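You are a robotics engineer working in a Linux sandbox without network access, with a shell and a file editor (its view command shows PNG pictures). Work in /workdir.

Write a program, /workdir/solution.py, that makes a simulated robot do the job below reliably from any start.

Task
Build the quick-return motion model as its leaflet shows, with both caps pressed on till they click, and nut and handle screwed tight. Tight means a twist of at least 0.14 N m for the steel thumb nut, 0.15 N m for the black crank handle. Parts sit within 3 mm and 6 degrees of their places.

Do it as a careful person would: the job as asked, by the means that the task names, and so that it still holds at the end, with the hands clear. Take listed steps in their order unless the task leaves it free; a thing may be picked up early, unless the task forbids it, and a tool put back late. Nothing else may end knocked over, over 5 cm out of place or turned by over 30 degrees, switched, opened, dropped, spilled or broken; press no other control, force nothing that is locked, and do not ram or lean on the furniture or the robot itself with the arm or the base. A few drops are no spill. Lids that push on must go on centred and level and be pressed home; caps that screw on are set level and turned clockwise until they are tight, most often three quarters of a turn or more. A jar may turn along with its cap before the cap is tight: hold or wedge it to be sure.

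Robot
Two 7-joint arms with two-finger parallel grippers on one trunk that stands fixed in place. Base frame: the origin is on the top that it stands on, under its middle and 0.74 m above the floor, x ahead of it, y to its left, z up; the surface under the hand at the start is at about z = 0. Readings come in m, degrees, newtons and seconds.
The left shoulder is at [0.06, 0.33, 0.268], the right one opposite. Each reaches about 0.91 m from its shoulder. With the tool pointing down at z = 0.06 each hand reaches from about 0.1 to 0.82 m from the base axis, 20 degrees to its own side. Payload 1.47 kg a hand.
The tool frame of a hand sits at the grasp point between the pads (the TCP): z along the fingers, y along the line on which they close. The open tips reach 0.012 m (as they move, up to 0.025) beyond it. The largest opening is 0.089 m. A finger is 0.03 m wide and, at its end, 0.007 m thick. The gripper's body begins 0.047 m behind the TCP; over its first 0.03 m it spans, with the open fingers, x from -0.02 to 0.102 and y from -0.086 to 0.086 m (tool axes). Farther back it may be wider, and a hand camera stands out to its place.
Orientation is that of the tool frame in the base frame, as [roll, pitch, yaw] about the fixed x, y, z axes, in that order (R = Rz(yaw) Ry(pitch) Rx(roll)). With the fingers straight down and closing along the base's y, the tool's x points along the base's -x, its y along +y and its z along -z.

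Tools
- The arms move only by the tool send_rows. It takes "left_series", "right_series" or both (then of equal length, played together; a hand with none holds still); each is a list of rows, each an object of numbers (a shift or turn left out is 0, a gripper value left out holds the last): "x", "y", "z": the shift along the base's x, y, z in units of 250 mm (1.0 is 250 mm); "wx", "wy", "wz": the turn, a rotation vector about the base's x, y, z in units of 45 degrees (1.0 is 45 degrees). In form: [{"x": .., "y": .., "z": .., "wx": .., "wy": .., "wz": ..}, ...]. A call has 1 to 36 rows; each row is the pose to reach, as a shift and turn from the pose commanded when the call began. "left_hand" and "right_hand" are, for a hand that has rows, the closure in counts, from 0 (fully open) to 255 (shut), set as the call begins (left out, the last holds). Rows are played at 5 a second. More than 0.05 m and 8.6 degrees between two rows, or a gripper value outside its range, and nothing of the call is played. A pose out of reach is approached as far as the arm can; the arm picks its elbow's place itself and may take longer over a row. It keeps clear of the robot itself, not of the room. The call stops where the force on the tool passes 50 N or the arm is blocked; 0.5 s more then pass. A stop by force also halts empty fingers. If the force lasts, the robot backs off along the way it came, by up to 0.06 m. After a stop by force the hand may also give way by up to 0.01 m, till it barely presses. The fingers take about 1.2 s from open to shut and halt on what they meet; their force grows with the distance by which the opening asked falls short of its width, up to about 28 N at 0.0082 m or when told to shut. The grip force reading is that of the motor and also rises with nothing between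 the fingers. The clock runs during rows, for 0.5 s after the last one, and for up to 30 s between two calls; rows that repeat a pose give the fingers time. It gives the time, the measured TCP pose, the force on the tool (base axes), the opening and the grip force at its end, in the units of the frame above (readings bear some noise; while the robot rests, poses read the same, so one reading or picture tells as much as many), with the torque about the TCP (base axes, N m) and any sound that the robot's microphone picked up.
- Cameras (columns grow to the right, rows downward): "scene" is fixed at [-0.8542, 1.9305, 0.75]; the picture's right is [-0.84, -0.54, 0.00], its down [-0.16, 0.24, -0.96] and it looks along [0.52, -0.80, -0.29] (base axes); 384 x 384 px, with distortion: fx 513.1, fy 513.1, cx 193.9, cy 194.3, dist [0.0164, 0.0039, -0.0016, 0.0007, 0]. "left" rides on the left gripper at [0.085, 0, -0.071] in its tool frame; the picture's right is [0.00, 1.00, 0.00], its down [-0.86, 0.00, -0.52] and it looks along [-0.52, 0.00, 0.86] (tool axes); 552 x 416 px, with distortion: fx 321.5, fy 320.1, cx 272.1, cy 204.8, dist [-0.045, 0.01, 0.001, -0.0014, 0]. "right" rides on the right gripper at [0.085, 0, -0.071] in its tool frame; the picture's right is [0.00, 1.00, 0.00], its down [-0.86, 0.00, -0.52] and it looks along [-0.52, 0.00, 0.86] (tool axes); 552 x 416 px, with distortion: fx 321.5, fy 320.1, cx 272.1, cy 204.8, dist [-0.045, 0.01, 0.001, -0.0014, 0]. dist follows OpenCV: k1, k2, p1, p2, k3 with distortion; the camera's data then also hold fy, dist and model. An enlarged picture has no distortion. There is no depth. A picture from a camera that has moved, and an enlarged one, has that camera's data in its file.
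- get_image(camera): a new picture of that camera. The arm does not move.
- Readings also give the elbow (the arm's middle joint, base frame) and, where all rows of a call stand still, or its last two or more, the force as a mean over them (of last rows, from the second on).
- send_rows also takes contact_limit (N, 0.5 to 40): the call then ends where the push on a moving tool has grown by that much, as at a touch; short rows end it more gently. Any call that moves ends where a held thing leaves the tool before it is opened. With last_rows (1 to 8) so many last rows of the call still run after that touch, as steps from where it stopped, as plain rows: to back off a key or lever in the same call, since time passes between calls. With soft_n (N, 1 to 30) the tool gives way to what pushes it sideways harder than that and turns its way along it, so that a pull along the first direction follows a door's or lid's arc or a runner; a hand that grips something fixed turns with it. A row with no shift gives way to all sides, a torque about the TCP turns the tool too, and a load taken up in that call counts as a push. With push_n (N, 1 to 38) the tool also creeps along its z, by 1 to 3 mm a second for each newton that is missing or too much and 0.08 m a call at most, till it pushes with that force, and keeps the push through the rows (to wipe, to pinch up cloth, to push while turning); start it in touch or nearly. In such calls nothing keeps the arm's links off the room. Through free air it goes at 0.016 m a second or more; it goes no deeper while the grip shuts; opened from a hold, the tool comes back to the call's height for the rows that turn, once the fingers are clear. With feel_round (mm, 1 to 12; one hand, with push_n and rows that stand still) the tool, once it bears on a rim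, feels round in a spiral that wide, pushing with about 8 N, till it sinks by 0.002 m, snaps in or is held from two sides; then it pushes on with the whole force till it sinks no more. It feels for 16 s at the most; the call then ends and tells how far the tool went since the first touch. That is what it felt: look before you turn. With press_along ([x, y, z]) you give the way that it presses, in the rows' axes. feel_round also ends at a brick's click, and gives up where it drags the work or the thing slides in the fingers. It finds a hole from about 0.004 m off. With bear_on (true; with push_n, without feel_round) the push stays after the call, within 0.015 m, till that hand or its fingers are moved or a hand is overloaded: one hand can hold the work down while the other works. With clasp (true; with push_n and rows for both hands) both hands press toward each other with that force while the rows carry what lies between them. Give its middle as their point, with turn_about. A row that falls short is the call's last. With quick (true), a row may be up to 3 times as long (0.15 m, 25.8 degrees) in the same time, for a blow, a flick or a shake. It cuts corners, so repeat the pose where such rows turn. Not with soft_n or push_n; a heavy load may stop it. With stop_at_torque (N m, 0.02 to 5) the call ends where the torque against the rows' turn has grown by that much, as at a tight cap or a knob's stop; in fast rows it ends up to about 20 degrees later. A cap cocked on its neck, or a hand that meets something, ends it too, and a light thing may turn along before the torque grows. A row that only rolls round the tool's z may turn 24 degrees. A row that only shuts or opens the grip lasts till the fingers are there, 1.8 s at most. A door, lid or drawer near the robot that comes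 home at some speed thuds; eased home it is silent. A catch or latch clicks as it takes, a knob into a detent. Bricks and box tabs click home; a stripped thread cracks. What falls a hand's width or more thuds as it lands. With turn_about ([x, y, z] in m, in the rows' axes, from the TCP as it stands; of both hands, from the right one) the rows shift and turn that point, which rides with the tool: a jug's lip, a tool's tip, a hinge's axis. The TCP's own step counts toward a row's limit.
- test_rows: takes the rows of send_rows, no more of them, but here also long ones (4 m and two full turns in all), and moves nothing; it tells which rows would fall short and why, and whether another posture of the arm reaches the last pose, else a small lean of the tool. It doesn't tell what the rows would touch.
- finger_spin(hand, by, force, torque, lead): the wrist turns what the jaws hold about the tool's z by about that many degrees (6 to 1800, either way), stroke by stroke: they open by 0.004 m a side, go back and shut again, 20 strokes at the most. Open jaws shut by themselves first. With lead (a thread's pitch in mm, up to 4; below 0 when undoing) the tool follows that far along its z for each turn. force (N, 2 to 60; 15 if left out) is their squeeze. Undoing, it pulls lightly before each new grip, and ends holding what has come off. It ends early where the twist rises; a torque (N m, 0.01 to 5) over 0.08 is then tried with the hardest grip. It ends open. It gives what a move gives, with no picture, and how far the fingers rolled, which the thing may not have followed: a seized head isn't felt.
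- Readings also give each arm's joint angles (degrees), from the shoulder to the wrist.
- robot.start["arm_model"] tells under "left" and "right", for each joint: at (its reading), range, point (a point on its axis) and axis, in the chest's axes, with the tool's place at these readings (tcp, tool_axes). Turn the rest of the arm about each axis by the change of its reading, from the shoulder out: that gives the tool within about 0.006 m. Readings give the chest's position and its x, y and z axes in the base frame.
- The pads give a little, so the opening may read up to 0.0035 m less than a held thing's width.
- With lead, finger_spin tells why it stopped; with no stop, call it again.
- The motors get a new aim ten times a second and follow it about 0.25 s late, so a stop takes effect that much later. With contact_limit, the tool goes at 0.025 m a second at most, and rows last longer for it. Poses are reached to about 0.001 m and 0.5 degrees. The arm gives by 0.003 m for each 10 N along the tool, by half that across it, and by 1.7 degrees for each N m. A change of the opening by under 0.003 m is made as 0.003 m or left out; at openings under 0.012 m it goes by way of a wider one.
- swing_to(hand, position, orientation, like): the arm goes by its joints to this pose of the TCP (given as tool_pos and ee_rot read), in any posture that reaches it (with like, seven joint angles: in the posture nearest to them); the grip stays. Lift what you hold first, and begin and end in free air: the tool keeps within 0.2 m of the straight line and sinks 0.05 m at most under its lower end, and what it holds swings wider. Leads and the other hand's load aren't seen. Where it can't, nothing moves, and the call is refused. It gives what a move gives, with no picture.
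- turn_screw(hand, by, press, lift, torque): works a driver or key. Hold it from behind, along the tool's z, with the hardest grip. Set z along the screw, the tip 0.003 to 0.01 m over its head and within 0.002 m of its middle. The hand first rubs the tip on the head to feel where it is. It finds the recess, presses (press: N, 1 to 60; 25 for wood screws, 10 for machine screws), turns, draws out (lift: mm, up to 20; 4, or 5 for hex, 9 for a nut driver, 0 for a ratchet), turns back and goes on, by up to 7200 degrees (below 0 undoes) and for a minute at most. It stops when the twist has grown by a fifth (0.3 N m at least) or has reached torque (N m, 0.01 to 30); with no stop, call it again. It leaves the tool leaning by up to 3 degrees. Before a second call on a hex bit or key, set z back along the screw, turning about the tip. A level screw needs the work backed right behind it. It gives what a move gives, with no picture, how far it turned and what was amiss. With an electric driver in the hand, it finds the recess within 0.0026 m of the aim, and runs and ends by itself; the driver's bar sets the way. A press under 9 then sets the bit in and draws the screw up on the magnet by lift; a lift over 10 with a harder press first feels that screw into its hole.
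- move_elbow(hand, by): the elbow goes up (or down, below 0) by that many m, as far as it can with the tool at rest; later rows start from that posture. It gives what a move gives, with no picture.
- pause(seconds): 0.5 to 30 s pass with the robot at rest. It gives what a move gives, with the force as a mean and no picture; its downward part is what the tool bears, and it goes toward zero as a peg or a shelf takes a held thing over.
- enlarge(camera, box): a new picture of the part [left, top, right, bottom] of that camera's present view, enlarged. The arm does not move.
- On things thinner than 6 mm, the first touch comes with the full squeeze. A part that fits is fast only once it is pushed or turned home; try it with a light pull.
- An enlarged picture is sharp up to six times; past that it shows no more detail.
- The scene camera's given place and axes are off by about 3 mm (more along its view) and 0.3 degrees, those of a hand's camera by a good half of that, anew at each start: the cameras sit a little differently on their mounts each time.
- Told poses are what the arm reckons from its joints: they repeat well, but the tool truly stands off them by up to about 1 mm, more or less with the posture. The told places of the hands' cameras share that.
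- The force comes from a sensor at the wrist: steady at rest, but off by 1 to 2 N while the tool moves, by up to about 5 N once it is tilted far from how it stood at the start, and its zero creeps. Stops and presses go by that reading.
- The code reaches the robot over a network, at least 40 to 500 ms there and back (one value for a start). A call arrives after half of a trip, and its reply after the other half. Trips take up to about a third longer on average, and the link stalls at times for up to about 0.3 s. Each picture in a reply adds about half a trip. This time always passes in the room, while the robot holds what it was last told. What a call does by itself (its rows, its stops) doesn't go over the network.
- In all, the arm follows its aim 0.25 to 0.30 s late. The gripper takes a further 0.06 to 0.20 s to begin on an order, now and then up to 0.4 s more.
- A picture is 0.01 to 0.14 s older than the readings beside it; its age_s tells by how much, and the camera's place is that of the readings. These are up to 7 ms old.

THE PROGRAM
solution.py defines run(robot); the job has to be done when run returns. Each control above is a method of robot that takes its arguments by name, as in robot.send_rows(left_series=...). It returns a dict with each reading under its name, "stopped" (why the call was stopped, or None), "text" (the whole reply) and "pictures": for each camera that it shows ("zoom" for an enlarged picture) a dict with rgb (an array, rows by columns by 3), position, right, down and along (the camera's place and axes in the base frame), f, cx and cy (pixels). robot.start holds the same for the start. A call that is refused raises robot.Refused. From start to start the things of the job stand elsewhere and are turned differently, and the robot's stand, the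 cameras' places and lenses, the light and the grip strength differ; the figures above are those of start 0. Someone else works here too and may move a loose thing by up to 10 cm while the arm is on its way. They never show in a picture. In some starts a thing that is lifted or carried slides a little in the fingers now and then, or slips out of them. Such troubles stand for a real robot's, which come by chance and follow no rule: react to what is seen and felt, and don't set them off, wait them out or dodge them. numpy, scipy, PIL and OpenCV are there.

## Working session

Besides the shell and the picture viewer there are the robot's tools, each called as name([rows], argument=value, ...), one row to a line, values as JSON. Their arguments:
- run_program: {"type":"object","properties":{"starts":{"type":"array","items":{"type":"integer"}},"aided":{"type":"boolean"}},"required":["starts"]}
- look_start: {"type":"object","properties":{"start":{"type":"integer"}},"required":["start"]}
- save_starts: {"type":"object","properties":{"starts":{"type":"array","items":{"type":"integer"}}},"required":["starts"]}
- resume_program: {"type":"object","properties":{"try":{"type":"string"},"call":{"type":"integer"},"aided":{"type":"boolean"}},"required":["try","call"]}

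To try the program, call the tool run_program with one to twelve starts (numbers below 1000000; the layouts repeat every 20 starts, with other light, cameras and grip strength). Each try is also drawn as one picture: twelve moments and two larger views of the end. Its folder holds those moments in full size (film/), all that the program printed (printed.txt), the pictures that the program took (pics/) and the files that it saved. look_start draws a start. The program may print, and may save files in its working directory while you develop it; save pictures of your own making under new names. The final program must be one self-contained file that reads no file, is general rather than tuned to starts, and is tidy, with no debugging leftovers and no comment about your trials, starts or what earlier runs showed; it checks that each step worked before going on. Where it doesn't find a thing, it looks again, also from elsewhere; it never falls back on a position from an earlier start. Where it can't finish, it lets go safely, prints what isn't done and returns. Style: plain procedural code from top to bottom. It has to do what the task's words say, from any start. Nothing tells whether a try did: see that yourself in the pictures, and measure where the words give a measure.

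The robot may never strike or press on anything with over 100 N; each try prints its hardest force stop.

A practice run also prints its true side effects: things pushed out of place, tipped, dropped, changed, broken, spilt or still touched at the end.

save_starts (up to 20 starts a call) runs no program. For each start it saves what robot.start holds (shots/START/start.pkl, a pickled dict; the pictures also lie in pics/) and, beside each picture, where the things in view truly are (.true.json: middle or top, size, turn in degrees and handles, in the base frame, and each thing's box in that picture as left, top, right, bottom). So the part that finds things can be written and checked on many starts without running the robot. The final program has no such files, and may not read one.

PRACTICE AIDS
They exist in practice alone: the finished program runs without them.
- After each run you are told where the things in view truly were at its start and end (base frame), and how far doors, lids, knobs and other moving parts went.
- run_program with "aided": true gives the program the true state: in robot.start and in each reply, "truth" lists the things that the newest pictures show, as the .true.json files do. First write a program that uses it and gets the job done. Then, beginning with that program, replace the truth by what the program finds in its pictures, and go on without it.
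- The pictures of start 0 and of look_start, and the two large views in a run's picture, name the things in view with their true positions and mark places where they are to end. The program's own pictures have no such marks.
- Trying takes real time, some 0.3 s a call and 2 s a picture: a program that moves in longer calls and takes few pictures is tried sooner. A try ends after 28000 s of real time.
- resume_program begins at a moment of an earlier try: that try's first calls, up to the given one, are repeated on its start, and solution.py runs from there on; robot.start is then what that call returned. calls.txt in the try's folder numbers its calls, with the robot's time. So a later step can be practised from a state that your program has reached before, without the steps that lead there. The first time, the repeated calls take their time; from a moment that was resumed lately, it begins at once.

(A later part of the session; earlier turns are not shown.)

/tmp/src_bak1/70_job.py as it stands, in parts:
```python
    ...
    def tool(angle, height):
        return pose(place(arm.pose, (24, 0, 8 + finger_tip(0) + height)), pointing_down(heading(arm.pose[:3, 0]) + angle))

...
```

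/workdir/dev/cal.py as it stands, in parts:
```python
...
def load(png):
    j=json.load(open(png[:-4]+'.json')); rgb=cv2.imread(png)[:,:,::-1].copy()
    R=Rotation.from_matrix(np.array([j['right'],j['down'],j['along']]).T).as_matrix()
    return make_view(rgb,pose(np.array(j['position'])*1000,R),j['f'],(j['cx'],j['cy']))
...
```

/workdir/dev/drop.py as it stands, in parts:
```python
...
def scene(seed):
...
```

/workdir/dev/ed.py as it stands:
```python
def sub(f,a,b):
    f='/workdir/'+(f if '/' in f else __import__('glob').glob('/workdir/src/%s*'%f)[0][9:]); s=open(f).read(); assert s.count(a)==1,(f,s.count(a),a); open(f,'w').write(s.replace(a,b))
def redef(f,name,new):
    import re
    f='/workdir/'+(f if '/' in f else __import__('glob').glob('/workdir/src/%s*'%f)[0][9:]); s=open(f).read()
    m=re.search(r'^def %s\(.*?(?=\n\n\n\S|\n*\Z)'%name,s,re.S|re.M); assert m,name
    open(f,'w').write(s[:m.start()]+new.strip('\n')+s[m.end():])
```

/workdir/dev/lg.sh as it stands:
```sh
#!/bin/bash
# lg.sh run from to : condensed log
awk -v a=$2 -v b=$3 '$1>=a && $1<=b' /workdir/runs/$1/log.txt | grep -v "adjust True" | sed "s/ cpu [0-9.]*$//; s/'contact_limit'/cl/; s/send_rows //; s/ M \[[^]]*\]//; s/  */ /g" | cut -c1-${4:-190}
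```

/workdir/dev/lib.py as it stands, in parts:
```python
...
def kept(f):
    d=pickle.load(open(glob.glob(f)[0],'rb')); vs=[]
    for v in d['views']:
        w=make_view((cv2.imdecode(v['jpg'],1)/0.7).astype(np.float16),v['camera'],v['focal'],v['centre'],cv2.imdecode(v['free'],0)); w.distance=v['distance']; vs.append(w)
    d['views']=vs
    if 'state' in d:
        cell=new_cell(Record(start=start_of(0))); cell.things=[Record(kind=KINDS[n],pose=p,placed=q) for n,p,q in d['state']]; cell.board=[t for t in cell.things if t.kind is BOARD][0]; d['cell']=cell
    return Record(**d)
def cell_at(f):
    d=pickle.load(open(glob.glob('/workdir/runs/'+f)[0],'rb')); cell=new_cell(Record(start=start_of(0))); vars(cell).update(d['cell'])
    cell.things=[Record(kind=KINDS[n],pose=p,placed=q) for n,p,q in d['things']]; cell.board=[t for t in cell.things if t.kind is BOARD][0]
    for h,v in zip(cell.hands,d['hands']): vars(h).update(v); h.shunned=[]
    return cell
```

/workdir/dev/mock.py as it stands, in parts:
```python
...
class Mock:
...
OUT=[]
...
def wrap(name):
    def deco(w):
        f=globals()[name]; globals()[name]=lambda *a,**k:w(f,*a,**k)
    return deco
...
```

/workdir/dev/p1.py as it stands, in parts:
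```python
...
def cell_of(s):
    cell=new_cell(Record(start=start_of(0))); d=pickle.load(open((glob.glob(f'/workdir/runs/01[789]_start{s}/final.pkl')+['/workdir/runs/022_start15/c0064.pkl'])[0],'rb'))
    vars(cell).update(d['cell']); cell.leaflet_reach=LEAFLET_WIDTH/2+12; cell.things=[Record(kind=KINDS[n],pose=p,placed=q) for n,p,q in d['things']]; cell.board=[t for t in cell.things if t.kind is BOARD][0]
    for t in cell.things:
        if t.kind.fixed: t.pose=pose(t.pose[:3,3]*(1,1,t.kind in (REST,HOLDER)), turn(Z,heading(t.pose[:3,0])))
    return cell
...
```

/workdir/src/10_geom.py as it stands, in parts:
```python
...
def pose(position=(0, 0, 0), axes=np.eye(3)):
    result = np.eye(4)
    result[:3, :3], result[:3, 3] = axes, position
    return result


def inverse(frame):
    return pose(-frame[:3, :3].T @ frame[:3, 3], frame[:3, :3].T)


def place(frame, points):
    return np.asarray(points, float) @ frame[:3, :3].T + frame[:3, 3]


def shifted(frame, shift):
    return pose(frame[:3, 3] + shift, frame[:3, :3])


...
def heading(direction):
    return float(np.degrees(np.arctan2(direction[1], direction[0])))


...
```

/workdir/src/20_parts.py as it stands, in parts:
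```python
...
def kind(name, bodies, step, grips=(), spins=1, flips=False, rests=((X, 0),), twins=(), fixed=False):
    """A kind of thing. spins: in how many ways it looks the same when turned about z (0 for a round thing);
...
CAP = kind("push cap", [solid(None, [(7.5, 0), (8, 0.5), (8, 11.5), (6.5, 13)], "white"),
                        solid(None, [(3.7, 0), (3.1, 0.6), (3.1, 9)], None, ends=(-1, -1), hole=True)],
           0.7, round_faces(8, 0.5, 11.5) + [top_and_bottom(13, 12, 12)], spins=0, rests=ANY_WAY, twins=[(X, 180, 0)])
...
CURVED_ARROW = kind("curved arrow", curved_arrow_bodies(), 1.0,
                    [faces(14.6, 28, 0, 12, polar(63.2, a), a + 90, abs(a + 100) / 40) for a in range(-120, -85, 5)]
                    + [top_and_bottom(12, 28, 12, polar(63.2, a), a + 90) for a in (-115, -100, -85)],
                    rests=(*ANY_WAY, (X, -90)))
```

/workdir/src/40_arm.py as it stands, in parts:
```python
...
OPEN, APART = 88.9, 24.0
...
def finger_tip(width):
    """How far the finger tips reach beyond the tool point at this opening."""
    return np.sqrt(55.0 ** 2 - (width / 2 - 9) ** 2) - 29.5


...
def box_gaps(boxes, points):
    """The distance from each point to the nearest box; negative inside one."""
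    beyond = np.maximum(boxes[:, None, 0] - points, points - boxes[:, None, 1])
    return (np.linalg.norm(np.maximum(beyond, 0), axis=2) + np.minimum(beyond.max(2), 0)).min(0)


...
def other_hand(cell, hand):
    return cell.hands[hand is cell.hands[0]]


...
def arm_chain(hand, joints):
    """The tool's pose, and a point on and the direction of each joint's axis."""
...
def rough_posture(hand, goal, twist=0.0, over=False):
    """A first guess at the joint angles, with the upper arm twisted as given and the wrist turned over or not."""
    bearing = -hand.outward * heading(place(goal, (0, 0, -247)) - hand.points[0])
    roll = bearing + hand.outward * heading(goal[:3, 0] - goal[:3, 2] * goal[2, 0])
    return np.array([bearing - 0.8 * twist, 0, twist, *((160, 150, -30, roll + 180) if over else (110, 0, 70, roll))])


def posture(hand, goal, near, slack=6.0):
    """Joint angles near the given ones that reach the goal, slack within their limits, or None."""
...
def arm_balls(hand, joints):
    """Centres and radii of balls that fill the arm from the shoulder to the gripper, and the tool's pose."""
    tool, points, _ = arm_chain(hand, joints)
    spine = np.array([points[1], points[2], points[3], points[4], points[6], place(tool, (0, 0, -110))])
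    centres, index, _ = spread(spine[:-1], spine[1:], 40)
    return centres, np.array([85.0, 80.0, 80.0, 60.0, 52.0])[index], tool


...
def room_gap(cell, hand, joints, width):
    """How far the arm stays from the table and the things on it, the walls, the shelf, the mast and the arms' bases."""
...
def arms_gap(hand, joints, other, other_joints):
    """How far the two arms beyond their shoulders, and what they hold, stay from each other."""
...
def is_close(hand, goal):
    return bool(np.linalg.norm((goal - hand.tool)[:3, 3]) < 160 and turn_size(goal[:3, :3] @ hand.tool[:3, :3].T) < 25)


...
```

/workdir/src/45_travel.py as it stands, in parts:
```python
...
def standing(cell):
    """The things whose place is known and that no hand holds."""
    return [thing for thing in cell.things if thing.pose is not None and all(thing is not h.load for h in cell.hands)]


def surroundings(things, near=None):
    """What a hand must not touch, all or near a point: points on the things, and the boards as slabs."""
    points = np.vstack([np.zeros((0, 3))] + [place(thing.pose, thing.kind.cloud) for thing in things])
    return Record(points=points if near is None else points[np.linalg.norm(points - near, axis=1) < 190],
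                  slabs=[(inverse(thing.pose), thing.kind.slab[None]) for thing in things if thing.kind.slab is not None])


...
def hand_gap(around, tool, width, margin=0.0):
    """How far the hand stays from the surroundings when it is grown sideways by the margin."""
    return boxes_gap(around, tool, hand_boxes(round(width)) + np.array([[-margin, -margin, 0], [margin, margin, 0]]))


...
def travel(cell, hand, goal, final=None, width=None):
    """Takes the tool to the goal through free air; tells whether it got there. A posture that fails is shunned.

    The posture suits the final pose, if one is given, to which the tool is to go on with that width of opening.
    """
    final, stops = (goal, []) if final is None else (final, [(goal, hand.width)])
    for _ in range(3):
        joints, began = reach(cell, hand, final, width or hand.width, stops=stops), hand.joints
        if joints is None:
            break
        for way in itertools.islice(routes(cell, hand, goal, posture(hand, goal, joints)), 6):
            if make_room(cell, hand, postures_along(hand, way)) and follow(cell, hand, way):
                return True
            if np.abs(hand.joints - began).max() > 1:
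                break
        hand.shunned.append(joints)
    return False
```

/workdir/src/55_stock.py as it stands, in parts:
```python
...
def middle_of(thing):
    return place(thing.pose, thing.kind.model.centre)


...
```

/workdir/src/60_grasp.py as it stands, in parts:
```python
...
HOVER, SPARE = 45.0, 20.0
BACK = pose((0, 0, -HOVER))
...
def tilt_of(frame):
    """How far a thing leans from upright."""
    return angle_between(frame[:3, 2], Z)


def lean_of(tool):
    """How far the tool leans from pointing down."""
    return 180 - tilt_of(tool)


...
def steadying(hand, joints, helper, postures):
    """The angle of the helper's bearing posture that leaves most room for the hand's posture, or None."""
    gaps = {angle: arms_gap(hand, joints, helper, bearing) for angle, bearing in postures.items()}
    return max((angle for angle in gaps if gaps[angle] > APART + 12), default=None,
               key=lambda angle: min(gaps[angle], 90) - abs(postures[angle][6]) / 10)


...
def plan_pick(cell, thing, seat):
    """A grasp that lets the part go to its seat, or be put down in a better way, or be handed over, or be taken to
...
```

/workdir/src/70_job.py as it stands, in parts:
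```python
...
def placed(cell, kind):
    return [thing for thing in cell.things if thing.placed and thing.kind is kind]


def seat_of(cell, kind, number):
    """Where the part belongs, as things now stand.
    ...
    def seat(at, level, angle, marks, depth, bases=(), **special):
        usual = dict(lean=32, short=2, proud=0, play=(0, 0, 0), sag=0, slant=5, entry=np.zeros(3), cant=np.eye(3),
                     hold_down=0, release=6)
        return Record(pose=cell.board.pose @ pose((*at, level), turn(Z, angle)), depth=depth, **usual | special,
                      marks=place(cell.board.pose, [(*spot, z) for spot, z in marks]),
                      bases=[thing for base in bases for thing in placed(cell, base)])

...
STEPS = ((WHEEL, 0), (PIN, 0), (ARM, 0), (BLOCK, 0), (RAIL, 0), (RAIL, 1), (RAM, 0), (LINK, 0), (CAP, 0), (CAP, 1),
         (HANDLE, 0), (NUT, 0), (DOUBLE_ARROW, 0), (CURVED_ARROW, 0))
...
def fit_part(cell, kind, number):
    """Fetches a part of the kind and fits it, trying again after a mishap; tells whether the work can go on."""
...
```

```bash
cd /workdir; cat dev/q9.py; cat dev/drop.py; sed -n 255,322p <(cat src/60_grasp.py src/70_job.py)
```

```text
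import sys; seed=int(sys.argv[1]); sys.argv=sys.argv[:1]
exec(open('/workdir/dev/drop.py').read())
s,cell,k,n,th=scene(seed); N=[0]
for nm in ('views_of_seat','seating_now','travel','adjust','steady_arm','line_up'):
    @wrap(nm)
    def _(f,*a,nm=nm):
        r=f(*a); N[0]+=1
        if N[0]<40 and not (nm=='travel' and sys._getframe(2).f_code.co_name=='two_views'): print(nm,len(r) if isinstance(r,list) else bool(r),a[1].name,[h.tool[:3,3].round() for h in cell.hands],a[1].joints.round())
        return r
fit_part(cell,k,n)
# random drops in the kinematic mock: drop.py seed count [kind..]
import sys
src=open('/workdir/dev/mock.py').read(); exec(src[:src.index("for s in map(int,sys.argv[1:]):")])
import signal
class Late(Exception): pass
def late(*a): raise Late
signal.signal(signal.SIGALRM,late)
def scene(seed):
    rng=np.random.default_rng(seed); s=int(rng.integers(20)); cell=cell_of(s); cell.robot=Mock(cell); cell.want=0; step=int(rng.integers(len(STEPS)))
    for k,n in STEPS[:step]:
        th=[t for t in cell.things if t.kind is k and not t.placed][0]; th.pose=seat_of(cell,k,n).pose; th.placed=True
    k,n=STEPS[step]; th=[t for t in cell.things if t.kind is k and not t.placed][0]; seat=seat_of(cell,k,n); others=[o for o in standing(cell) if o is not th]; ar=surroundings(others)
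    a,b=middle_of(th),seat.pose[:3,3]
    for _ in range(3000):
        p=a+(b-a)*rng.uniform(0,1)+rng.normal(0,45,3); rest=k.rests[rng.integers(len(k.rests))] if rng.uniform()<0.7 else k.rests[0]
        if k is PIN: rest=turn(X,90)
        R=turn(Z,rng.uniform(0,360))@rest; T=pose(p*(1,1,0)-R@k.model.centre,R); T=shifted(T,-Z*height_over_floor(others,k,T)); pts=place(T,k.cloud[::3]); fl=floor_under(others,pts)
        if on_table(cell,pts).all() and pts[:,0].min()>130 and np.ptp(fl)==0 and cKDTree(ar.points[ar.points[:,2]>fl[0]+0.5][:,:2]).query(pts[:,:2])[0].min()>1.5: th.pose=T; return s,cell,k,n,th
    return scene(seed+10**6)
if len(sys.argv)>2:
  seeds=range(int(sys.argv[1]),int(sys.argv[1])+int(sys.argv[2])) if sys.argv[1]!='x' else map(int,sys.argv[2:])
  for seed in seeds:
    s,cell,k,n,th=scene(seed); OUT.clear(); t=time.time(); at=middle_of(th).round(); tilt=tilt_of(th.pose); signal.alarm(120)
    try: r=fit_part(cell,k,n)
    except Late: r='LATE'
    signal.alarm(0); o=[]
    for x in OUT:
        if x not in o[-4:]: o.append(x)
    print(seed,'ok' if r is True else 'FAIL %s'%r,'L%d'%s,k.name,'t%.0f'%tilt,at,'%.0fs'%(time.time()-t),' '.join(o)[:150],flush=True)
        x = RAIL_TRACKS[number]
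        return seat((x, RAIL_MIDDLE), BOARD_TOP, 90, [((x, RAIL_MIDDLE + y), 26) for y in (-48, 48)], 12)
    if kind is DOUBLE_ARROW:
        pegs = [(np.add(ARROW_PLACE, (0, y)), 23) for y in (-22, 22)]
        return seat(ARROW_PLACE, BOARD_TOP, 90, pegs, 9, lean=47, short=4)
    if kind is CURVED_ARROW:
        return seat(AXLE, BOARD_TOP, 0, [(polar(64, angle, AXLE), 23) for angle in (-125, -80)], 9, short=4, release=4)
    if kind is NUT:
        return seat(PIVOT, 45, 0, [(PIVOT, 53)], 10, proud=8, **fastener)
    crank = spot_on(WHEEL, (CRANK, 0, 38))
    if kind is ARM:
        return seat(PIVOT, ARM_LEVEL, heading(crank - PIVOT), [(PIVOT, 53), (crank, 53)], 20, [WHEEL])
    if kind is HANDLE:
        return seat(crank, 47, 0, [(crank, 54)], 10, [WHEEL], proud=3, **fastener)
    tip = spot_on(ARM, (ARM_LENGTH, 0, 23))
    if kind is BLOCK:
        return seat(crank, ARM_LEVEL, heading(tip - PIVOT), [(crank, 53)], 20, [WHEEL, ARM], lean=17, short=5)
    ram = np.array([RAM_TRACK, 0]) if kind is RAM else spot_on(RAM, (0, 0, 44))
    linked = np.array([ram[0], tip[1] - np.sqrt(LINK_LENGTH ** 2 - (ram[0] - tip[0]) ** 2)])
    if kind is RAM:
        marks = [(tip, 57)] + [((x, linked[1]), 30) for x in RAIL_TRACKS]
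        return seat(linked, BOARD_TOP, 90, marks, 14, [ARM], short=6, play=(10, 0, 0))
    if kind is LINK:
        return seat((tip + linked) / 2, LINK_LEVEL, heading(tip - linked), [(tip, 57), (ram, 57)], 17, [ARM, RAM],
                    entry=on_board @ (ram - linked), cant=turn(np.cross(on_board @ unit(tip - linked), Z), 4.5),
                    hold_down=15, sag=4, slant=9)
    if number == 0:
        return seat(tip, 52, 0, [(tip, 57)], 8, [ARM, LINK], proud=2, hold_down=34, **fastener)
    return seat(ram, 52, 0, [(ram, 57)], 8, [RAM], proud=2, **fastener)


def nearest_place(seat, frame):
    """The seat's pose, slid toward the frame as far as its play allows."""
    return seat.pose @ pose(np.clip(place(inverse(seat.pose), frame[:3, 3]), np.negative(seat.play), seat.play))


def sits_on(seat, thing, distance):
    """Whether the part lies within the distance of its seat."""
    frame = nearest_place(seat, thing.pose)
    sag = np.clip(place(frame, thing.kind.model.centre)[2] - middle_of(thing)[2], 0, seat.sag)
    return same_pose(thing.kind, shifted(thing.pose, sag * Z), frame, distance, seat.slant)


def fit_built(thing, frame, views, others):
    """The merit and the pose of a part of the model that stood at the frame, and may have slid or turned as it is free to."""
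    model, best = thing.kind.model, (-1, frame)
    spreads = ((2, 2, 1), (0.15, 0.15, 0.5)) if thing.kind is BOARD else ((1, 1, 0.7), (0.4, 0.4, 1.5))
    for step in (0, -1, 1, -2, 2, -3, 3, -4, 4)[:1 if thing.kind is BOARD else None]:
        guess = frame @ (pose(3 * step * X) if thing.kind is RAM else pose(axes=turn(Z, step * 100 / model.radius)))
        fit = refine(model, guess, views, (2, 1, 0.5, 0.3), others, belief(guess, *spreads))
        best = max(best, (support(model, fit, views, others).edges - 0.04 * (step != 0), fit), key=lambda pair: pair[0])
        if best[0] > 0.6:
            break
    return best


def refit_assembly(cell, bases, views):
    """Fits the motion board and the given parts on it to the views; tells whether they are as expected.

    If the part that was fitted last is amiss, its step is opened again.
    """
    built = [thing for thing in standing(cell) if thing.placed or thing is cell.board]

    def fit_all(shift):
        poses, merits = {thing: shifted(thing.pose, shift) for thing in built}, []
        for thing in [cell.board] + bases:
            others = [(other.kind.model, poses[other]) for other in built if other is not thing and other.placed]
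            merit, frame = fit_built(thing, poses[thing], views, others)
```

```bash
cd /workdir; cat dev/mock.py; cat dev/q8.py; cat dev/lib.py; cat dev/build.sh
```

```text
# kinematic stand-in: no vision, no physics
__name__='x'; exec(open('/workdir/dev/p1.py').read())
import os
class Mock:
    class Refused(Exception): pass
    def __init__(s,cell): s.cell=cell; s.n=0; s.dist=0
    def swing_to(s,hand,position,orientation,like):
        h=s.cell.hands[hand=='right']; s.dist+=np.abs(np.array(like)-h.joints).max(); h.joints=np.array(like); h.tool=arm_chain(h,h.joints)[0]; s.n+=1; return dict(stopped=None)
def take_readings(cell,r):
    if 'left_tool_pos' in r:
        for h in cell.hands: h.joints=np.array(r[h.name+'_joint angles']); h.tool=arm_chain(h,h.joints)[0]; h.width=OPEN; h.force=np.zeros(3)
    return r
OUT=[]
def ik7(hand,goal):
    j=hand.joints.copy()
    for _ in range(60):
        tool,points,axes=arm_chain(hand,j); miss=np.append(goal[:3,3]-tool[:3,3],300*cv2.Rodrigues(goal[:3,:3]@tool[:3,:3].T)[0])
        if np.linalg.norm(miss)<0.3: return j if (j>hand.limits[:,0]).all() and (j<hand.limits[:,1]).all() else None
        E=np.vstack([np.einsum("kij,kj->ik",cross_matrix(axes),tool[:3,3]-points),300*axes.T]); st=np.degrees(np.linalg.solve(E.T@E+60*np.eye(7),E.T@miss)); j=j+st/max(1,np.abs(st).max()/5)
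def move(cell,hand,goal,step=30,width=None,rest=0,**o):
    q=ik7(hand,goal)
    if q is None: OUT.append('[NOIK %s]'%hand.joints.round())
    else:
        hand.joints=q; g=room_gap(cell,hand,q,hand.width); a=arms_gap(hand,q,other_hand(cell,hand),other_hand(cell,hand).joints)
        if g<0 or a<5: OUT.append('[gap %.0f %.0f %s %s l%.0f %s]'%(g,a,sys._getframe(1).f_code.co_name,goal[:3,3].round(),lean_of(goal),q.round()))
    hand.tool=goal
    if 'push_n' in o: cell.heard+='snap'; hand.force=Z*o['push_n']
    if width is not None: hand.width=width if width>0 else getattr(cell,"want",0)*(sys._getframe(2).f_code.co_name=="grip")
    return dict(stopped=None,text='click')
def look(cell,hand,*a): return Record(camera=camera_of(hand,hand.tool))
def refine(model,frame,*a,**k): return frame
def support(*a): return Record(edges=1,score=1)
def inspect(cell,thing): return bool(close_views(cell,place(thing.pose,thing.kind.cloud[::10]),32,3.5)) or OUT.append('[NOVIEW]') or True
def measure_load(cell,hand): pass
def screw_on(cell,hand,l): return True
def true_pose(cell,thing,frame,views): return frame,1
def wrap(name):
    def deco(w):
        f=globals()[name]; globals()[name]=lambda *a,**k:w(f,*a,**k)
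    return deco
@wrap('grip')
def _(f,cell,thing,p):
    cell.want=p.width; OUT.append('%s%.1f'%(p.hand.name[0],p.cost)+('+%d'%round(p.opening-p.width) if p.opening-p.width<17 else '')+('p%.0f'%lean_of(p.frame) if lean_of(p.frame)>1 else '')); return f(cell,thing,p)
@wrap('travel')
def _(f,cell,hand,goal,*a):
    n=len(hand.shunned); r=f(cell,hand,goal,*a)
    if not r and len(hand.shunned)>n: 
        j=hand.shunned[n]; ws=list(routes(cell,hand,goal,j)); o=other_hand(cell,hand)
        OUT.append('[T%s %s]'%(hand.name[0],'noroute' if not ws else 'arm%.0f'%max(min(arms_gap(hand,q,o,o.joints) for q in postures_along(hand,w)) for w in ws))); cell.failed=(hand,goal)
    return r
@wrap('put_down')
def _(f,cell,hand):
    th=hand.load; r=f(cell,hand); OUT.append('lay' if r else '[NOLAY]')
    if r:
        t=tilt_of(th.pose); z=th.pose[:3,2]; w=Z if t<45 else -Z if t>135 else unit(z*(1,1,0)); th.pose=turned_about(th.pose,middle_of(th),turn_onto(z,w)); th.pose=shifted(th.pose,-Z*height_over_floor(standing(cell),th.kind,th.pose)); OUT.append('%.0f'%t)
    return r
@wrap('shove')
def _(f,cell,th):
    a=middle_of(th); r=f(cell,th); OUT.append('shove %s %s'%(r,(middle_of(th)-a).round()))
    if r and (tilt_of(th.pose)<50 or 'arrow' in th.kind.name): th.pose=turned_about(th.pose,middle_of(th),turn_onto(th.pose[:3,2],Z)); th.pose=shifted(th.pose,-Z*height_over_floor(standing(cell),th.kind,th.pose))
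    return r
for nm in ('hand_over','steady_arm','line_up','check_seated','press_on','adjust'):
    @wrap(nm)
    def _(f,*a,nm=nm):
        r=f(*a)
        if not r: OUT.append('[no %s]'%nm)
        return r
if os.environ.get('PM'):
    @wrap('seating_now')
    def _(f,cell,hand,seat):
        r=f(cell,hand,seat)
        if r is None:
            for a in hand.load.kind.alike:
                t=seat.pose@a@inverse(hand.in_hand)
                if lean_of(t)<40: print(hand.name,t[:3,3],heading(t[:3,0]),lean_of(t),[[None if q is None else round(room_gap(cell,hand,q,hand.grip_width+6)) for q in [posture(hand,t@pose((0,0,-b)),tw) for tw in (0,35,-35,70,-70)]] for b in (0,45)],len(hand.shunned),hand_gap(surroundings(standing(cell)),t,hand.grip_width+6))
        return r
for s in map(int,sys.argv[1:]):
    cell=cell_of(s); cell.robot=Mock(cell); OUT.clear(); t=time.time()
    for k,n in STEPS:
        OUT.append('| '+k.name.split()[-1][:3]); t1=time.time()
        if not fit_part(cell,k,n):
            th=[t for t in cell.things if t.kind is k and not t.placed][0]; OUT.append('FAIL(%.0f at %s)'%(tilt_of(th.pose),middle_of(th).round())); th.pose=seat_of(cell,k,n).pose; th.placed=True
            for h in cell.hands: h.load=None; h.width=OPEN; h.bearing=False
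        if os.environ.get("V"): print(" ".join(OUT[-30:])[-300:],flush=True)
        if time.time()-t1>12: OUT.append('%.0fs'%(time.time()-t1))
    o=[]
    for x in OUT:
        if x not in o[-4:] or x[0]=='|': o.append(x)
    print(s%20,'%.0fs %d'%(time.time()-t,cell.robot.n),' '.join(o),flush=True)
exec(open('/workdir/dev/lib.py').read())
cell=cell_at('038_start77/c0600.pkl'); k=CURVED_ARROW; th=[t for t in cell.things if t.kind is k][0]; seat=seat_of(cell,k,0)
B=inverse(cell.board.pose)
for t in cell.things:
    if t.placed: print(t.kind.name,place(B,middle_of(t)),'%.1f'%heading((B@t.pose)[:3,0]))
others=[o for o in standing(cell) if o is not th]; around=surroundings(others,seat.pose[:3,3]); F,W,C=grasps_of(k)
pitch=np.degrees(np.arccos(np.clip(-F[:,2,2],-1,1))); res=[]
for i in np.flatnonzero(pitch<32):
    T=seat.pose@F[i]; g=[hand_gap(around,shifted(T,r*Z),W[i]+4,0.3) for r in (0,2,4,6)]
    res.append((g[2],i,g))
res.sort(key=lambda r:-r[0])
for _,i,g in res[:12]:
    T=seat.pose@F[i]; print(np.round(g,2),round(pitch[i]),place(F[i],(0,0,finger_tip(W[i]))),round(heading(T[:3,0])),[reach_checker(cell)(h,T,W[i]+4,seat) for h in cell.hands],'%.2f'%C[i])
i=res[0][1]; T=shifted(seat.pose@F[i],4*Z)
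for t in others:
    g=hand_gap(surroundings([t]),T,W[i]+4,0.3)
    if g<3: print(t.kind.name,g)
print()
for i in np.flatnonzero(pitch<1):
    p=place(F[i],(0,0,finger_tip(W[i])))
    if abs(p[2]-2.5)<0.1 and abs(p[0]+21.6)<0.1:
        for dx in (0,0.8,-0.8):
            T=seat.pose@F[i]@pose((dx,0,0))
            print(dx,round(heading(T[:3,0])),[(t.kind.name[-5:],[round(hand_gap(surroundings([t]),shifted(T,r*Z),W[i]+4,0.3),1) for r in (0,2,4,6)]) for t in others if hand_gap(surroundings([t]),shifted(T,4*Z),W[i]+4,0.3)<2.5])
import glob,pickle,json,sys,time
for f in sorted(glob.glob('/workdir/src/*.py')): exec(compile(open(f).read(),f,'exec'))
def start_of(s): return pickle.load(open(f'/workdir/shots/{s}/start.pkl','rb'))
def truth_of(s):
    seen={}
    for c in ['scene','left','right']:
        for t in json.load(open(f'/workdir/shots/{s%20}/pics/000_{c}.true.json'))['things']: seen[(t['name'],tuple(t['centre']))]=t
    return list(seen.values())
np.set_printoptions(precision=2,suppress=True,linewidth=200)
def draw(view,items,k=1,others=(),im=None):
    if im is None: im=cv2.resize(np.clip(view.rgb[:,:,::-1],0,255).astype(np.uint8),None,fx=k,fy=k,interpolation=cv2.INTER_CUBIC)
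    for model,T in items:
        idx,out=edges_in_view(model,T,view,others,most=3000)
        px=(project(view,place(T,model.edge[idx]))[0]+0.5)*k-0.5
        for p,o in zip(px,out): cv2.circle(im,(int(round(p[0]*16)),int(round(p[1]*16))),12,(0,0,255) if o else (0,255,0),-1,cv2.LINE_AA,4)
    return im
def sheet(ims,cols=2,out='/workdir/v/a.png',k=1):
    H=max(i.shape[0] for i in ims); W=max(i.shape[1] for i in ims)
    ims=[cv2.copyMakeBorder(i,0,H-i.shape[0],0,W-i.shape[1],0) for i in ims]
    while len(ims)%cols: ims=ims+[np.zeros_like(ims[0])]
    im=np.vstack([np.hstack(ims[i:i+cols]) for i in range(0,len(ims),cols)])
    cv2.imwrite(out,cv2.resize(im,None,fx=k,fy=k,interpolation=cv2.INTER_AREA))
def bundle(make,p,obs,free,reaches,K,sig=0.1,quiet=False):
    """obs: [views,T,T0]; K 6x6 prior stiffness"""
    p0=dict(p)
    for reach in reaches:
        m=make(p); D=[]; key=lambda m: np.c_[m.edge,4*m.face_a,4*m.face_b]
        for k in free:
            q=dict(p); q[k]+=0.05; m2=make(q); d,i=cKDTree(key(m2)).query(key(m))
            dd=m2.edge[i]-m.edge; dd-=m2.tangent[i]*(dd*m2.tangent[i]).sum(1,keepdims=True); dd/=0.05
            dd[np.linalg.norm(dd,axis=1)>2.2]=0; D.append(dd)
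        D=np.array(D).reshape(len(free),len(m.edge),3); n=len(free); N=n+6*len(obs); H=np.zeros((N,N)); g=np.zeros(N); blocks=[]
        for j,(vs,T,T0) in enumerate(obs):
            c=place(T,m.centre); s=n+6*j; cols=np.r_[:n,s:s+6]
            for v in vs:
                idx,out=edges_in_view(m,T,v,most=3000)
                if len(idx)<5: continue
                r=match_edges(m,T,v,idx,reach)
                blocks.append((cols,np.c_[np.einsum('kmi,mi->mk',D[:,idx]@T[:3,:3].T,r.direction),r.direction,np.cross(r.points-c,r.direction)],r.miss,r.clear*np.minimum(r.length,1)))
            H[s:s+6,s:s+6]+=K; g[s:s+6]+=K@np.r_[place(T0,m.centre)-c,Rotation.from_matrix(T0[:3,:3]@T[:3,:3].T).as_rotvec()]
        for i,k in enumerate(free): H[i,i]+=sig; g[i]+=sig*(p0[k]-p[k])
        st=np.zeros(N)
        for so in (.6,.35,.25):
            A=H.copy(); b=g.copy()
            for cols,J,ms,ws in blocks:
                w=ws/(1+((ms-J@st[cols])/(so*reach))**2)**2; A[np.ix_(cols,cols)]+=J.T*w@J; b[cols]+=J.T*w@ms
            st=np.linalg.solve(A,b)
        for i,k in enumerate(free): p[k]+=st[i]
        for j,o in enumerate(obs):
            s=st[n+6*j:][:6]; o[1]=shifted(turned_about(o[1],place(o[1],m.centre),Rotation.from_rotvec(s[3:]).as_matrix()),s[:3])
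    print(' '.join(f'{k}={p[k]:.2f}' for k in free))
    return make(p)
def survey_of(s):
    d=pickle.load(open(f'/workdir/data/survey{s}.pkl','rb')); M=pickle.load(open('/workdir/data/mounts.pkl','rb')); st=start_of(0)
    cell=Record(hands=[new_hand(n,st) for n in ('left','right')]); take_readings(cell,st); vs=[]
    for h in cell.hands: h.tool=pose((0,0,-5000))
    for v in d['views']:
        h=cell.hands[v['hand']=='right']; rgb=v['rgb'].astype(np.float32); h.tool=v['tool']; h.mount=M[s,h.name]
        w=make_view(rgb,camera_of(h,h.tool),v['focal'],v['centre'],cv2.erode((rgb.sum(2)>3).astype(np.uint8),np.ones((13,13)),borderValue=0))
        h.width=OPEN; w.distance=420; blank_out_robot(cell,h,w); h.tool=pose((0,0,-5000)); w.hand=h.name; w.y=v['y']; vs.append(w)
    return vs,d['truth']
NAMES={'motion board':BOARD,'parts board':TRAY,'blue crank wheel':WHEEL,'orange timing pin':PIN,'yellow slotted arm':ARM,'brass slide block':BLOCK,'guide rail':RAIL,'green ram':RAM,'black link':LINK,'curved red arrow':CURVED_ARROW,'double red arrow':DOUBLE_ARROW,'white push cap':CAP,'steel thumb nut':NUT,'black crank handle':HANDLE}
def balanced(s):
    vs,ts=survey_of(s)
    for h in ('left','right'):
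        px=np.vstack([v.rgb[::8,::8][v.free[::8,::8]>0] for v in vs if v.hand==h][:1])+5; w=px[:,0]/px[:,2]
        k=(w>np.percentile(w,45))&(w<np.percentile(w,90)); g=np.median(px[k]/px[k][:,1:2],0)/(1.02,1,0.97)
        for v in vs:
            if v.hand==h: v.rgb/=g.astype(np.float32)
    return vs,ts
def tilt(T): return angle_between(T[:3,2],Z)
KINDS={k.name:k for k in list(NAMES.values())+[REST,HOLDER]}
def kept(f):
    d=pickle.load(open(glob.glob(f)[0],'rb')); vs=[]
    for v in d['views']:
        w=make_view((cv2.imdecode(v['jpg'],1)/0.7).astype(np.float16),v['camera'],v['focal'],v['centre'],cv2.imdecode(v['free'],0)); w.distance=v['distance']; vs.append(w)
    d['views']=vs
    if 'state' in d:
        cell=new_cell(Record(start=start_of(0))); cell.things=[Record(kind=KINDS[n],pose=p,placed=q) for n,p,q in d['state']]; cell.board=[t for t in cell.things if t.kind is BOARD][0]; d['cell']=cell
    return Record(**d)
def cell_at(f):
    d=pickle.load(open(glob.glob('/workdir/runs/'+f)[0],'rb')); cell=new_cell(Record(start=start_of(0))); vars(cell).update(d['cell'])
    cell.things=[Record(kind=KINDS[n],pose=p,placed=q) for n,p,q in d['things']]; cell.board=[t for t in cell.things if t.kind is BOARD][0]
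    for h,v in zip(cell.hands,d['hands']): vars(h).update(v); h.shunned=[]
    return cell
#!/bin/bash
cd /workdir; cat src/*.py "$@" > solution.py; python3 -m py_compile solution.py && wc -l solution.py
```

```bash
cd /workdir; cat > dev/q10.py <<'E'
import sys; seed=int(sys.argv[1]); sys.argv=sys.argv[:1]
exec(open('/workdir/dev/drop.py').read())
s,cell,k,n,th=scene(seed); N=[0]
@wrap('line_up')
def _(f,cell,hand,number):
    r=f(cell,hand,number)
    if r is None:
        o=other_hand(cell,hand); seat=seat_of(cell,hand.load.kind,number); print(hand.name,hand.tool[:3,3],hand.joints.round(),o.tool[:3,3],o.joints.round(),len(hand.shunned))
        for a in hand.load.kind.alike:
            t=seat.pose@a@inverse(hand.in_hand)
            if lean_of(t)<40:
                print(t[:3,3],heading(t[:3,0]),is_close(hand,t))
                for g in [hand.joints]+[rough_posture(hand,t,tw) for tw in (0,35,-35,70,-70)]:
                    q=posture(hand,t,g)
                    if q is None: print(None); continue
                    qs=[q]+[posture(hand,x,q) for x in (shifted(t,HOVER*Z),t@BACK)]
                    print(q.round(),[None if x is None else (round(room_gap(cell,hand,x,hand.width)),round(arms_gap(hand,x,o,o.joints))) for x in qs])
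        sys.exit()
    return r
fit_part(cell,k,n); print(OUT)
E
timeout 300 python3 dev/q10.py 1047
```

```text
right [ 272.2 -261.3  115. ] [-42. -82.  61. 167.  60.  88. -48.] [371.81 -46.51  67.76] [ 50.  17.   0. 124.   0.  39.  20.] 0
[189.46 -60.19  73.  ] -77.05667808288437 False
[  9. -28.  61. 160.  39.  41. 113.] [(59, 41), (45, 23), (45, 23)]
[ 64. -16.   0. 163.  -0.  33. 141.] [(70, 41), (84, 23), (84, 23)]
[ 33. -19.  35. 162.  19.  35. 128.] [(70, 41), (77, 23), (77, 23)]
[ 96. -19. -35. 162. -19.  35. 155.] [(70, 41), (84, 23), (84, 23)]
[  1. -37.  70. 159.  50.  48. 105.] [(46, 41), (11, 23), (11, 23)]
None
[187.66 -52.37  73.  ] 102.94332191711563 False
[ 10. -26.  61. 159.  37.  40. -64.] [(57, 41), (43, 22), (43, 22)]
[ 65. -14.   0. 161.  -0.  33. -38.] [(66, 41), (79, 22), (79, 22)]
[ 33. -17.  35. 161.  17.  34. -50.] [(66, 41), (73, 22), (73, 22)]
[ 97. -17. -35. 161. -17.  34. -25.] [(66, 41), (79, 22), (79, 22)]
[  2. -34.  70. 158.  47.  46. -72.] [(44, 41), (13, 22), (13, 22)]
[129. -34. -70. 158. -47.  46.  -3.] [(66, 41), (66, 22), (66, 22)]
```

```bash
cd /workdir; cat > /tmp/e.py <<'E'
exec(open('/workdir/dev/ed.py').read())
redef('60','steadying','''def steadying(hand, joints, helper, postures):
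    """The angle of the helper's bearing posture that leaves most room for the hand's posture and above it, or None."""
    above = posture(hand, shifted(arm_chain(hand, joints)[0], HOVER * Z), joints, slack=0)
    gaps = {angle: min(arms_gap(hand, joints, helper, bearing), arms_gap(hand, above, helper, bearing) + 7)
            for angle, bearing in postures.items() if above is not None}
    return max((angle for angle in gaps if gaps[angle] > APART + 12), default=None,
               key=lambda angle: min(gaps[angle], 90) - abs(postures[angle][6]) / 10)
''')
E
python3 /tmp/e.py; timeout 300 python3 dev/drop.py x 1047; (python3 dev/mock.py 0 1 2 3 4 5 6 7 8 9 > /tmp/m1.txt 2>&1 &) ; timeout 560 python3 dev/mock.py 10 11 12 13 14 15 16 17 18 19 > /tmp/m2.txt 2>&1; cat /tmp/m1.txt /tmp/m2.txt
```

```text
1047 ok L2 link t0 [ 268. -262.   11.] 4s l3.7
0 41s 172 | whe l1.0 | pin l1.9p15 23s | arm l3.7+11 | blo l4.2 | rai r1.2 | rai r1.1 | ram r0.9 | lin r1.6p15 | cap l0.6 lay 0 r1.1 | cap l5.8p45 lay 25 l0.6 | han l0.4 | nut l0.2 | arr r1.3 | arr r1.9
1 30s 172 | whe l4.0p30 | pin l0.8 | arm l1.8 | blo l2.7 | rai r2.8+7p90 l2.5 [gap 123 -21 set_fingers [377. -38. 207.] l90 [ 18.  -7.   0. 164. 126.  76. -72.]] | rai r1.5 | ram r0.8 | lin r2.3p15 | cap l0.7 lay 0 r1.1 | cap r1.0 | han l0.4 | nut l0.2 | arr r1.2 | arr r1.5
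2 37s 176 | whe l0.7 | pin l0.8 | arm l1.6 | blo l4.3+11p15 | rai r1.0 | rai l1.6 | ram r0.7 | lin r1.2p15 | cap r1.5 | cap l4.3p90 [gap -7 140 withdraw [ 314. -223.   60.] l65 [ 82.  43.   2. 100. -81.  67. 140.]] [gap -7 140 set_fingers [ 314. -223.   60.] l65 [ 82.  43.   2. 100. -81.  67. 140.]] lay 25 r0.6 | han l0.6 | nut l2.5p15 lay 0 r0.2 | arr r5.5p30 15s | arr r1.9
3 31s 182 | whe r1.2 | pin l0.8 | arm l3.9+11 | blo l2.8 | rai r1.0 | rai r0.9 | ram l1.4 | lin l2.5p15 | cap l0.9 | cap l3.1 | han l1.5 | nut shove True [25.  7.  0.] l2.3p15 lay 0 r0.3 | arr r2.3+11 | arr r2.0
4 22s 160 | whe l2.6p15 | pin l0.8 | arm l1.0 | blo l2.7 | rai r2.9+11 | rai r1.4 | ram r0.8 | lin r2.0p15 | cap r1.2 | cap l0.9 | han l0.6 | nut l0.2 | arr r1.7 | arr r2.0
5 25s 165 | whe l0.8 | pin | arm l4.0+11 | blo r4.8+11p30 lay 0 r2.7 | rai r1.0 | rai r1.2 | ram r0.8 | lin r1.9p15 | cap r1.2 | cap l0.7 | han l0.4 | nut l0.6 | arr r2.2 | arr l2.7
6 18s 163 | whe r1.0 | pin l1.2 | arm l1.8 | blo r2.9 | rai r2.1+11 | rai r0.9 | ram r0.7 | lin r1.4p15 | cap r1.3 | cap r0.8 | han r0.4 | nut l0.3 | arr r4.0+7 | arr r1.9
7 39s 173 | whe r2.5p15 | pin l0.7 | arm l2.5 | blo l2.9 | rai r1.4 | rai r1.6 | ram r2.4p45 lay 0 r0.6 18s | lin r1.8p15 | cap l1.3 lay 0 r0.7 | cap l0.6 | han l0.5 | nut | arr r2.5 | arr r1.8
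10 21s 164 | whe r1.1 | pin l0.6 | arm l1.4 | blo l4.9p75 lay 25 r3.0 | rai r1.0 | rai r2.4p15 | ram r2.2p15 | lin r1.9p15 | cap l0.9 | cap r2.8+7 | han l0.6 | nut l0.3 | arr r1.0 | arr r1.9
11 33s 177 | whe l0.9 | pin l0.8 | arm l2.9 | blo l4.8p75 lay 15 l2.8 | rai r2.2p15 | rai r3.9p15 | ram l3.1p45 lay 0 l1.1 | lin r1.2p15 | cap r1.2 | cap l1.1 | han l1.5 | nut l1.9p15 lay 0 l0.2 | arr r1.2 | arr r2.0
12 25s 170 | whe l4.0p30 | pin l0.7 | arm l1.6 | blo l2.9 | rai r1.3 | rai l1.2 | ram r0.8 | lin r1.6p15 | cap l0.8 lay 0 r1.1 | cap l1.0 | han l0.6 | nut l0.3 | arr r1.1 | arr l2.0
13 19s 161 | whe r2.5p15 | pin l0.8 | arm l2.2 | blo l3.1 | rai r1.0 | rai r1.5 | ram l1.6 | lin r1.7p15 | cap r1.4 | cap l0.8 | han l0.4 | nut l1.7 | arr r1.1 | arr r1.6
14 52s 181 | whe l2.7p15 | pin l0.8 | arm l1.0 | blo l2.7 | rai r1.0 | rai r1.7+11p90 l2.5p15 [gap 96 -16 set_fingers [327.  -4. 207.] l90 [ 31. -13.   0. 170. 139.  72. 105.]] [NOIK [ 31. -13.   0. 170. 139.  72. 105.]] [gap 79 -0 lift [417. -14. 246.] l15 [41. 16.  0. 92.  5. 86. 20.]] [gap 37 -1 lift [417. -14. 301.] l15 [41. 16.  0. 83.  5. 95. 21.]] lay 5 l1.1 32s | ram r1.0 | lin r1.7p15 | cap r1.5 | cap l0.7 | han | nut l2.7p30 lay 5 r0.3 | arr r1.3 | arr r1.8
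15 25s 161 | whe r1.7 | pin l0.8 | arm l1.2 | blo l2.8 | rai r1.7 | rai r2.0 | ram r0.6 | lin r1.2p15 [Tr arm349] r1.7p15 | cap r2.3 | cap l0.9 | han l0.6 | nut l0.2 | arr r2.4p15 | arr r2.0
16 20s 163 | whe l0.9 | pin r0.7 | arm l1.0 | blo l2.8 | rai r0.9 | rai r0.8 | ram | lin r1.2p15 [Tr arm347] r2.5p15 | cap r1.3 | cap l0.9 | han l1.5 | nut r0.7 | arr r1.1 | arr r2.1
17 36s 166 | whe l1.1 | pin r5.3p180 lay 115 l5.7+11p30 22s | arm l1.0 | blo r3.2 | rai r1.1 | rai r2.3p15 | ram r0.8 | lin r1.7p15 | cap r1.1 | cap l1.2 | han l0.8 | nut l0.2 | arr r1.5 | arr r2.2
18 51s 172 | whe r2.4 | pin l0.5 | arm l4.4+7 | blo l2.8 | rai l2.0 | rai r1.8 | ram r1.0 | lin r1.5p15 | cap l0.6 | cap l5.2p180 lay 115 l4.1p90 25 l0.8 32s | han l0.4 | nut l0.6 | arr r1.4 | arr r2.2
19 31s 163 | whe l1.2 | pin r0.8 | arm l1.5 | blo l3.0 | rai r1.4 | rai r1.3 | ram r0.6 | lin r1.6+11p15 | cap r1.1 | cap l1.1 | han l0.6 | nut | arr r5.2+11p30 14s | arr r2.1
```

```bash
cd /workdir; cat /tmp/m1.txt | tail -2; cat > dev/q11.py <<'E'
import sys
src=open('/workdir/dev/mock.py').read(); exec(src[:src.index("for s in map(int,sys.argv[1:]):")])
@wrap('withdraw')
def _(f,cell,hand,*a):
    j0=hand.joints.copy(); t0=hand.tool; r=f(cell,hand,*a); q=hand.joints
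    if room_gap(cell,hand,q,hand.width)<0:
        print(t0[:3,3],j0.round(),room_gap(cell,hand,j0,hand.width),q.round(),room_gap(cell,hand,q,hand.width),posture(hand,hand.tool,j0))
        centres,radii,tool=arm_balls(hand,q); low=centres[:,2]-radii<75
        for th in standing(cell):
            g=(box_gaps(th.kind.model.bounds[None], place(inverse(th.pose), centres[low])) - radii[low])
            if g.min()<10: print(th.kind.name,g.min(),centres[low][g.argmin()],radii[low][g.argmin()])
        print((centres[:,2]-radii).min()-20,centres[(centres[:,2]-radii).argmin()], np.linalg.norm(centres-other_hand(cell,hand).points[0],axis=1).min())
        sys.exit()
    return r
cell=cell_of(2); cell.robot=Mock(cell)
for k,n in STEPS: fit_part(cell,k,n)
E
python3 dev/q11.py
```

```text
6 18s 163 | whe r1.0 | pin l1.2 | arm l1.8 | blo r2.9 | rai r2.1+11 | rai r0.9 | ram r0.7 | lin r1.4p15 | cap r1.3 | cap r0.8 | han r0.4 | nut l0.3 | arr r4.0+7 | arr r1.9
7 39s 173 | whe r2.5p15 | pin l0.7 | arm l2.5 | blo l2.9 | rai r1.4 | rai r1.6 | ram r2.4p45 lay 0 r0.6 18s | lin r1.8p15 | cap l1.3 lay 0 r0.7 | cap l0.6 | han l0.5 | nut | arr r2.5 | arr r1.8
[ 355.02 -223.76   41.42] [ 79.  47.  -0.  98. -84.  63. 140.] 11.839150069880503 [ 82.  43.   2. 100. -81.  67. 140.] -6.607055253485811 [ 83.95  43.04  -0.38 100.43 -79.64  65.83 139.68]
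43.3402922719543 [ 196.52 -221.61  115.34] 176.93317790849102
```

```bash
cd /workdir; cat > dev/q12.py <<'E'
exec(open('/workdir/dev/lib.py').read())
cell=cell_at('038_start77/c0600.pkl'); k=CURVED_ARROW; th=[t for t in cell.things if t.kind is k][0]; seat=seat_of(cell,k,0)
print(middle_of(th),tilt_of(th.pose),[h.load for h in cell.hands]); t=time.time()
p=plan_pick(cell,th,seat); print(time.time()-t,p.hand.name,p.cost,p.width,p.opening,lean_of(p.frame),place(p.frame,(0,0,finger_tip(p.width))))
around=surroundings([o for o in standing(cell) if o is not th],seat.pose[:3,3])
for dx in (0,1,-1,2,-2):
    T=seat.pose@p.frame@pose((dx,0,0)); print(dx,[round(hand_gap(around,shifted(T,r*Z),p.width+4,0.3),1) for r in (0,2,4,6)])
E
python3 dev/q12.py; dev/lg.sh 038_start78 540 580 200 | head -60
```

```text
[ 461.14 -444.02   13.59] 1.4684432903039906 [None, None]
0.8042385578155518 right 2.189399272873434 14.6 32.6 0.0 [-26.71 -57.28   3.5 ]
0 [np.float64(2.0), np.float64(2.5), np.float64(2.5), np.float64(2.5)]
1 [np.float64(2.0), np.float64(2.4), np.float64(2.4), np.float64(2.4)]
-1 [np.float64(2.0), np.float64(2.5), np.float64(2.5), np.float64(2.5)]
2 [np.float64(2.0), np.float64(2.0), np.float64(2.0), np.float64(2.0)]
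-2 [np.float64(2.0), np.float64(2.5), np.float64(2.5), np.float64(2.5)]
 545 888 advance left -0.3 F [-0.9 -0.1 0.8] off [0.1, 0.29]
 546 890 grip True w 16.1/16.0
 549 894 load e0.72 d [0.17, -0.0, -0.16] [-0. 0.1 -0. ] err [-0.4 -0.3 -0.1] tilt 0/0
 550 896 . swing_to {'hand': 'right'} | stopped (right hand): the held thing left the tool {} at [ 406.6 -110.9 116.3] F [-0.5, -0.1, 1.0] w 0.0 rot [179.5, 0.6, 30.1] 
 551 899 CLEAR_AFTER_SLIP None
 555 902 inspect push cap False [ 406.5 -111.2 22.6] s0.03 err [-26.5 82.8 14.6] tilt 1/90
 566 916 inspect push cap True [ 433.4 -194.4 7.8] s0.66 err [ 0.4 -0.4 -0.2] tilt 90/90
 566 916 plan None
 566 916 SHOVE False
 566 916 FAILED push cap
 568 924 END real 1406 cpu 186 rss 490
```

```bash
cd /workdir; cat > /tmp/e.py <<'E'
exec(open('/workdir/dev/ed.py').read())
sub('45','''    final, stops = (goal, []) if final is None else (final, [(goal, hand.width)])
''','''    final, stops = (goal, []) if final is None else (final, [(goal, hand.width), (final @ BACK, hand.width)])
''')
E
python3 /tmp/e.py; cat > dev/q13.py <<'E'
exec(open('/workdir/dev/lib.py').read())
cell=cell_at('038_start78/c0460.pkl'); d=kept('/workdir/runs/038_start78/k0566*.pkl'); print([k for k in vars(d)])
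for t,(n,p,q) in zip(cell.things,d.state): t.pose=p; t.placed=q
for h in cell.hands: h.load=None
for th in cell.things:
    if th.kind is CAP: print(middle_of(th),tilt_of(th.pose),th.placed)
th=min([t for t in cell.things if t.kind is CAP and not t.placed],key=lambda t:np.linalg.norm(middle_of(t)-(433,-194,8)))
if hasattr(d,'frame'): th.pose=d.frame
print(middle_of(th),tilt_of(th.pose)); n=len(placed(cell,CAP)); t=time.time(); cell.spots=[]; cell.cramped=False
p=plan_pick(cell,th,seat_of(cell,CAP,n)); print(time.time()-t, p and (p.hand.name,p.cost,p.width,p.opening,lean_of(p.frame),lean_of(th.pose@p.frame)))
E
python3 dev/q13.py; python3 dev/mock.py 2 8; cat /tmp/m1.txt | tail -2
```

```text
['views', 'truth', 'state', 'index', 'pose', 'cell']
[390.42  11.8   58.54] 0.18333206597240195 True
[ 433.75 -195.05    8.01] 82.79034219313765 False
[ 433.75 -195.05    8.01] 82.79034219313765
9.490304946899414 ('left', np.float64(3.1941856389918333), np.int64(13), np.int64(31), 90.0, 18.430369027842005)
2 34s 177 | whe l0.7 | pin l0.8 | arm l1.6 | blo l4.3+11p15 | rai r1.0 | rai l1.6 | ram r0.7 | lin r1.2p15 | cap r1.5 | cap l4.3p90 lay 25 r0.6 | han l0.6 | nut l2.5p15 lay 0 r0.2 | arr r5.5p30 14s | arr r1.9
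8 144s 198 | whe l1.2 | pin l0.7 | arm l1.0 | blo l4.6+11 | rai r0.9 | rai l4.1p15 | ram r0.7 | lin r1.7p15 | cap l0.6 lay 0 r1.2 | cap l5.9p165 lay 100 l4.3p90 25 l0.6 24s | han l0.4 | nut l0.3 | arr r0.8 lay 0 r1.0 r1.7 l5.9+11p30 97s | arr r1.8
8 153s 198 | whe l1.2 | pin l0.7 | arm l1.0 | blo l4.6+11 | rai r0.9 | rai l4.1p15 | ram r0.7 | lin r1.7p15 | cap l0.6 lay 0 r1.2 | cap l5.9p165 lay 100 l4.3p90 25 l0.6 26s | han l0.4 | nut l0.3 | arr r0.8 lay 0 r1.0 r1.7 l5.9+11p30 100s | arr r1.8
9 17s 159 | whe r1.6 | pin r0.8 | arm l1.3 | blo r2.9 | rai r0.9 | rai r1.2 | ram r1.0 | lin r1.5p15 | cap r1.1 | cap l1.2 | han l0.8 | nut r0.3 | arr r1.0 | arr r2.1
```

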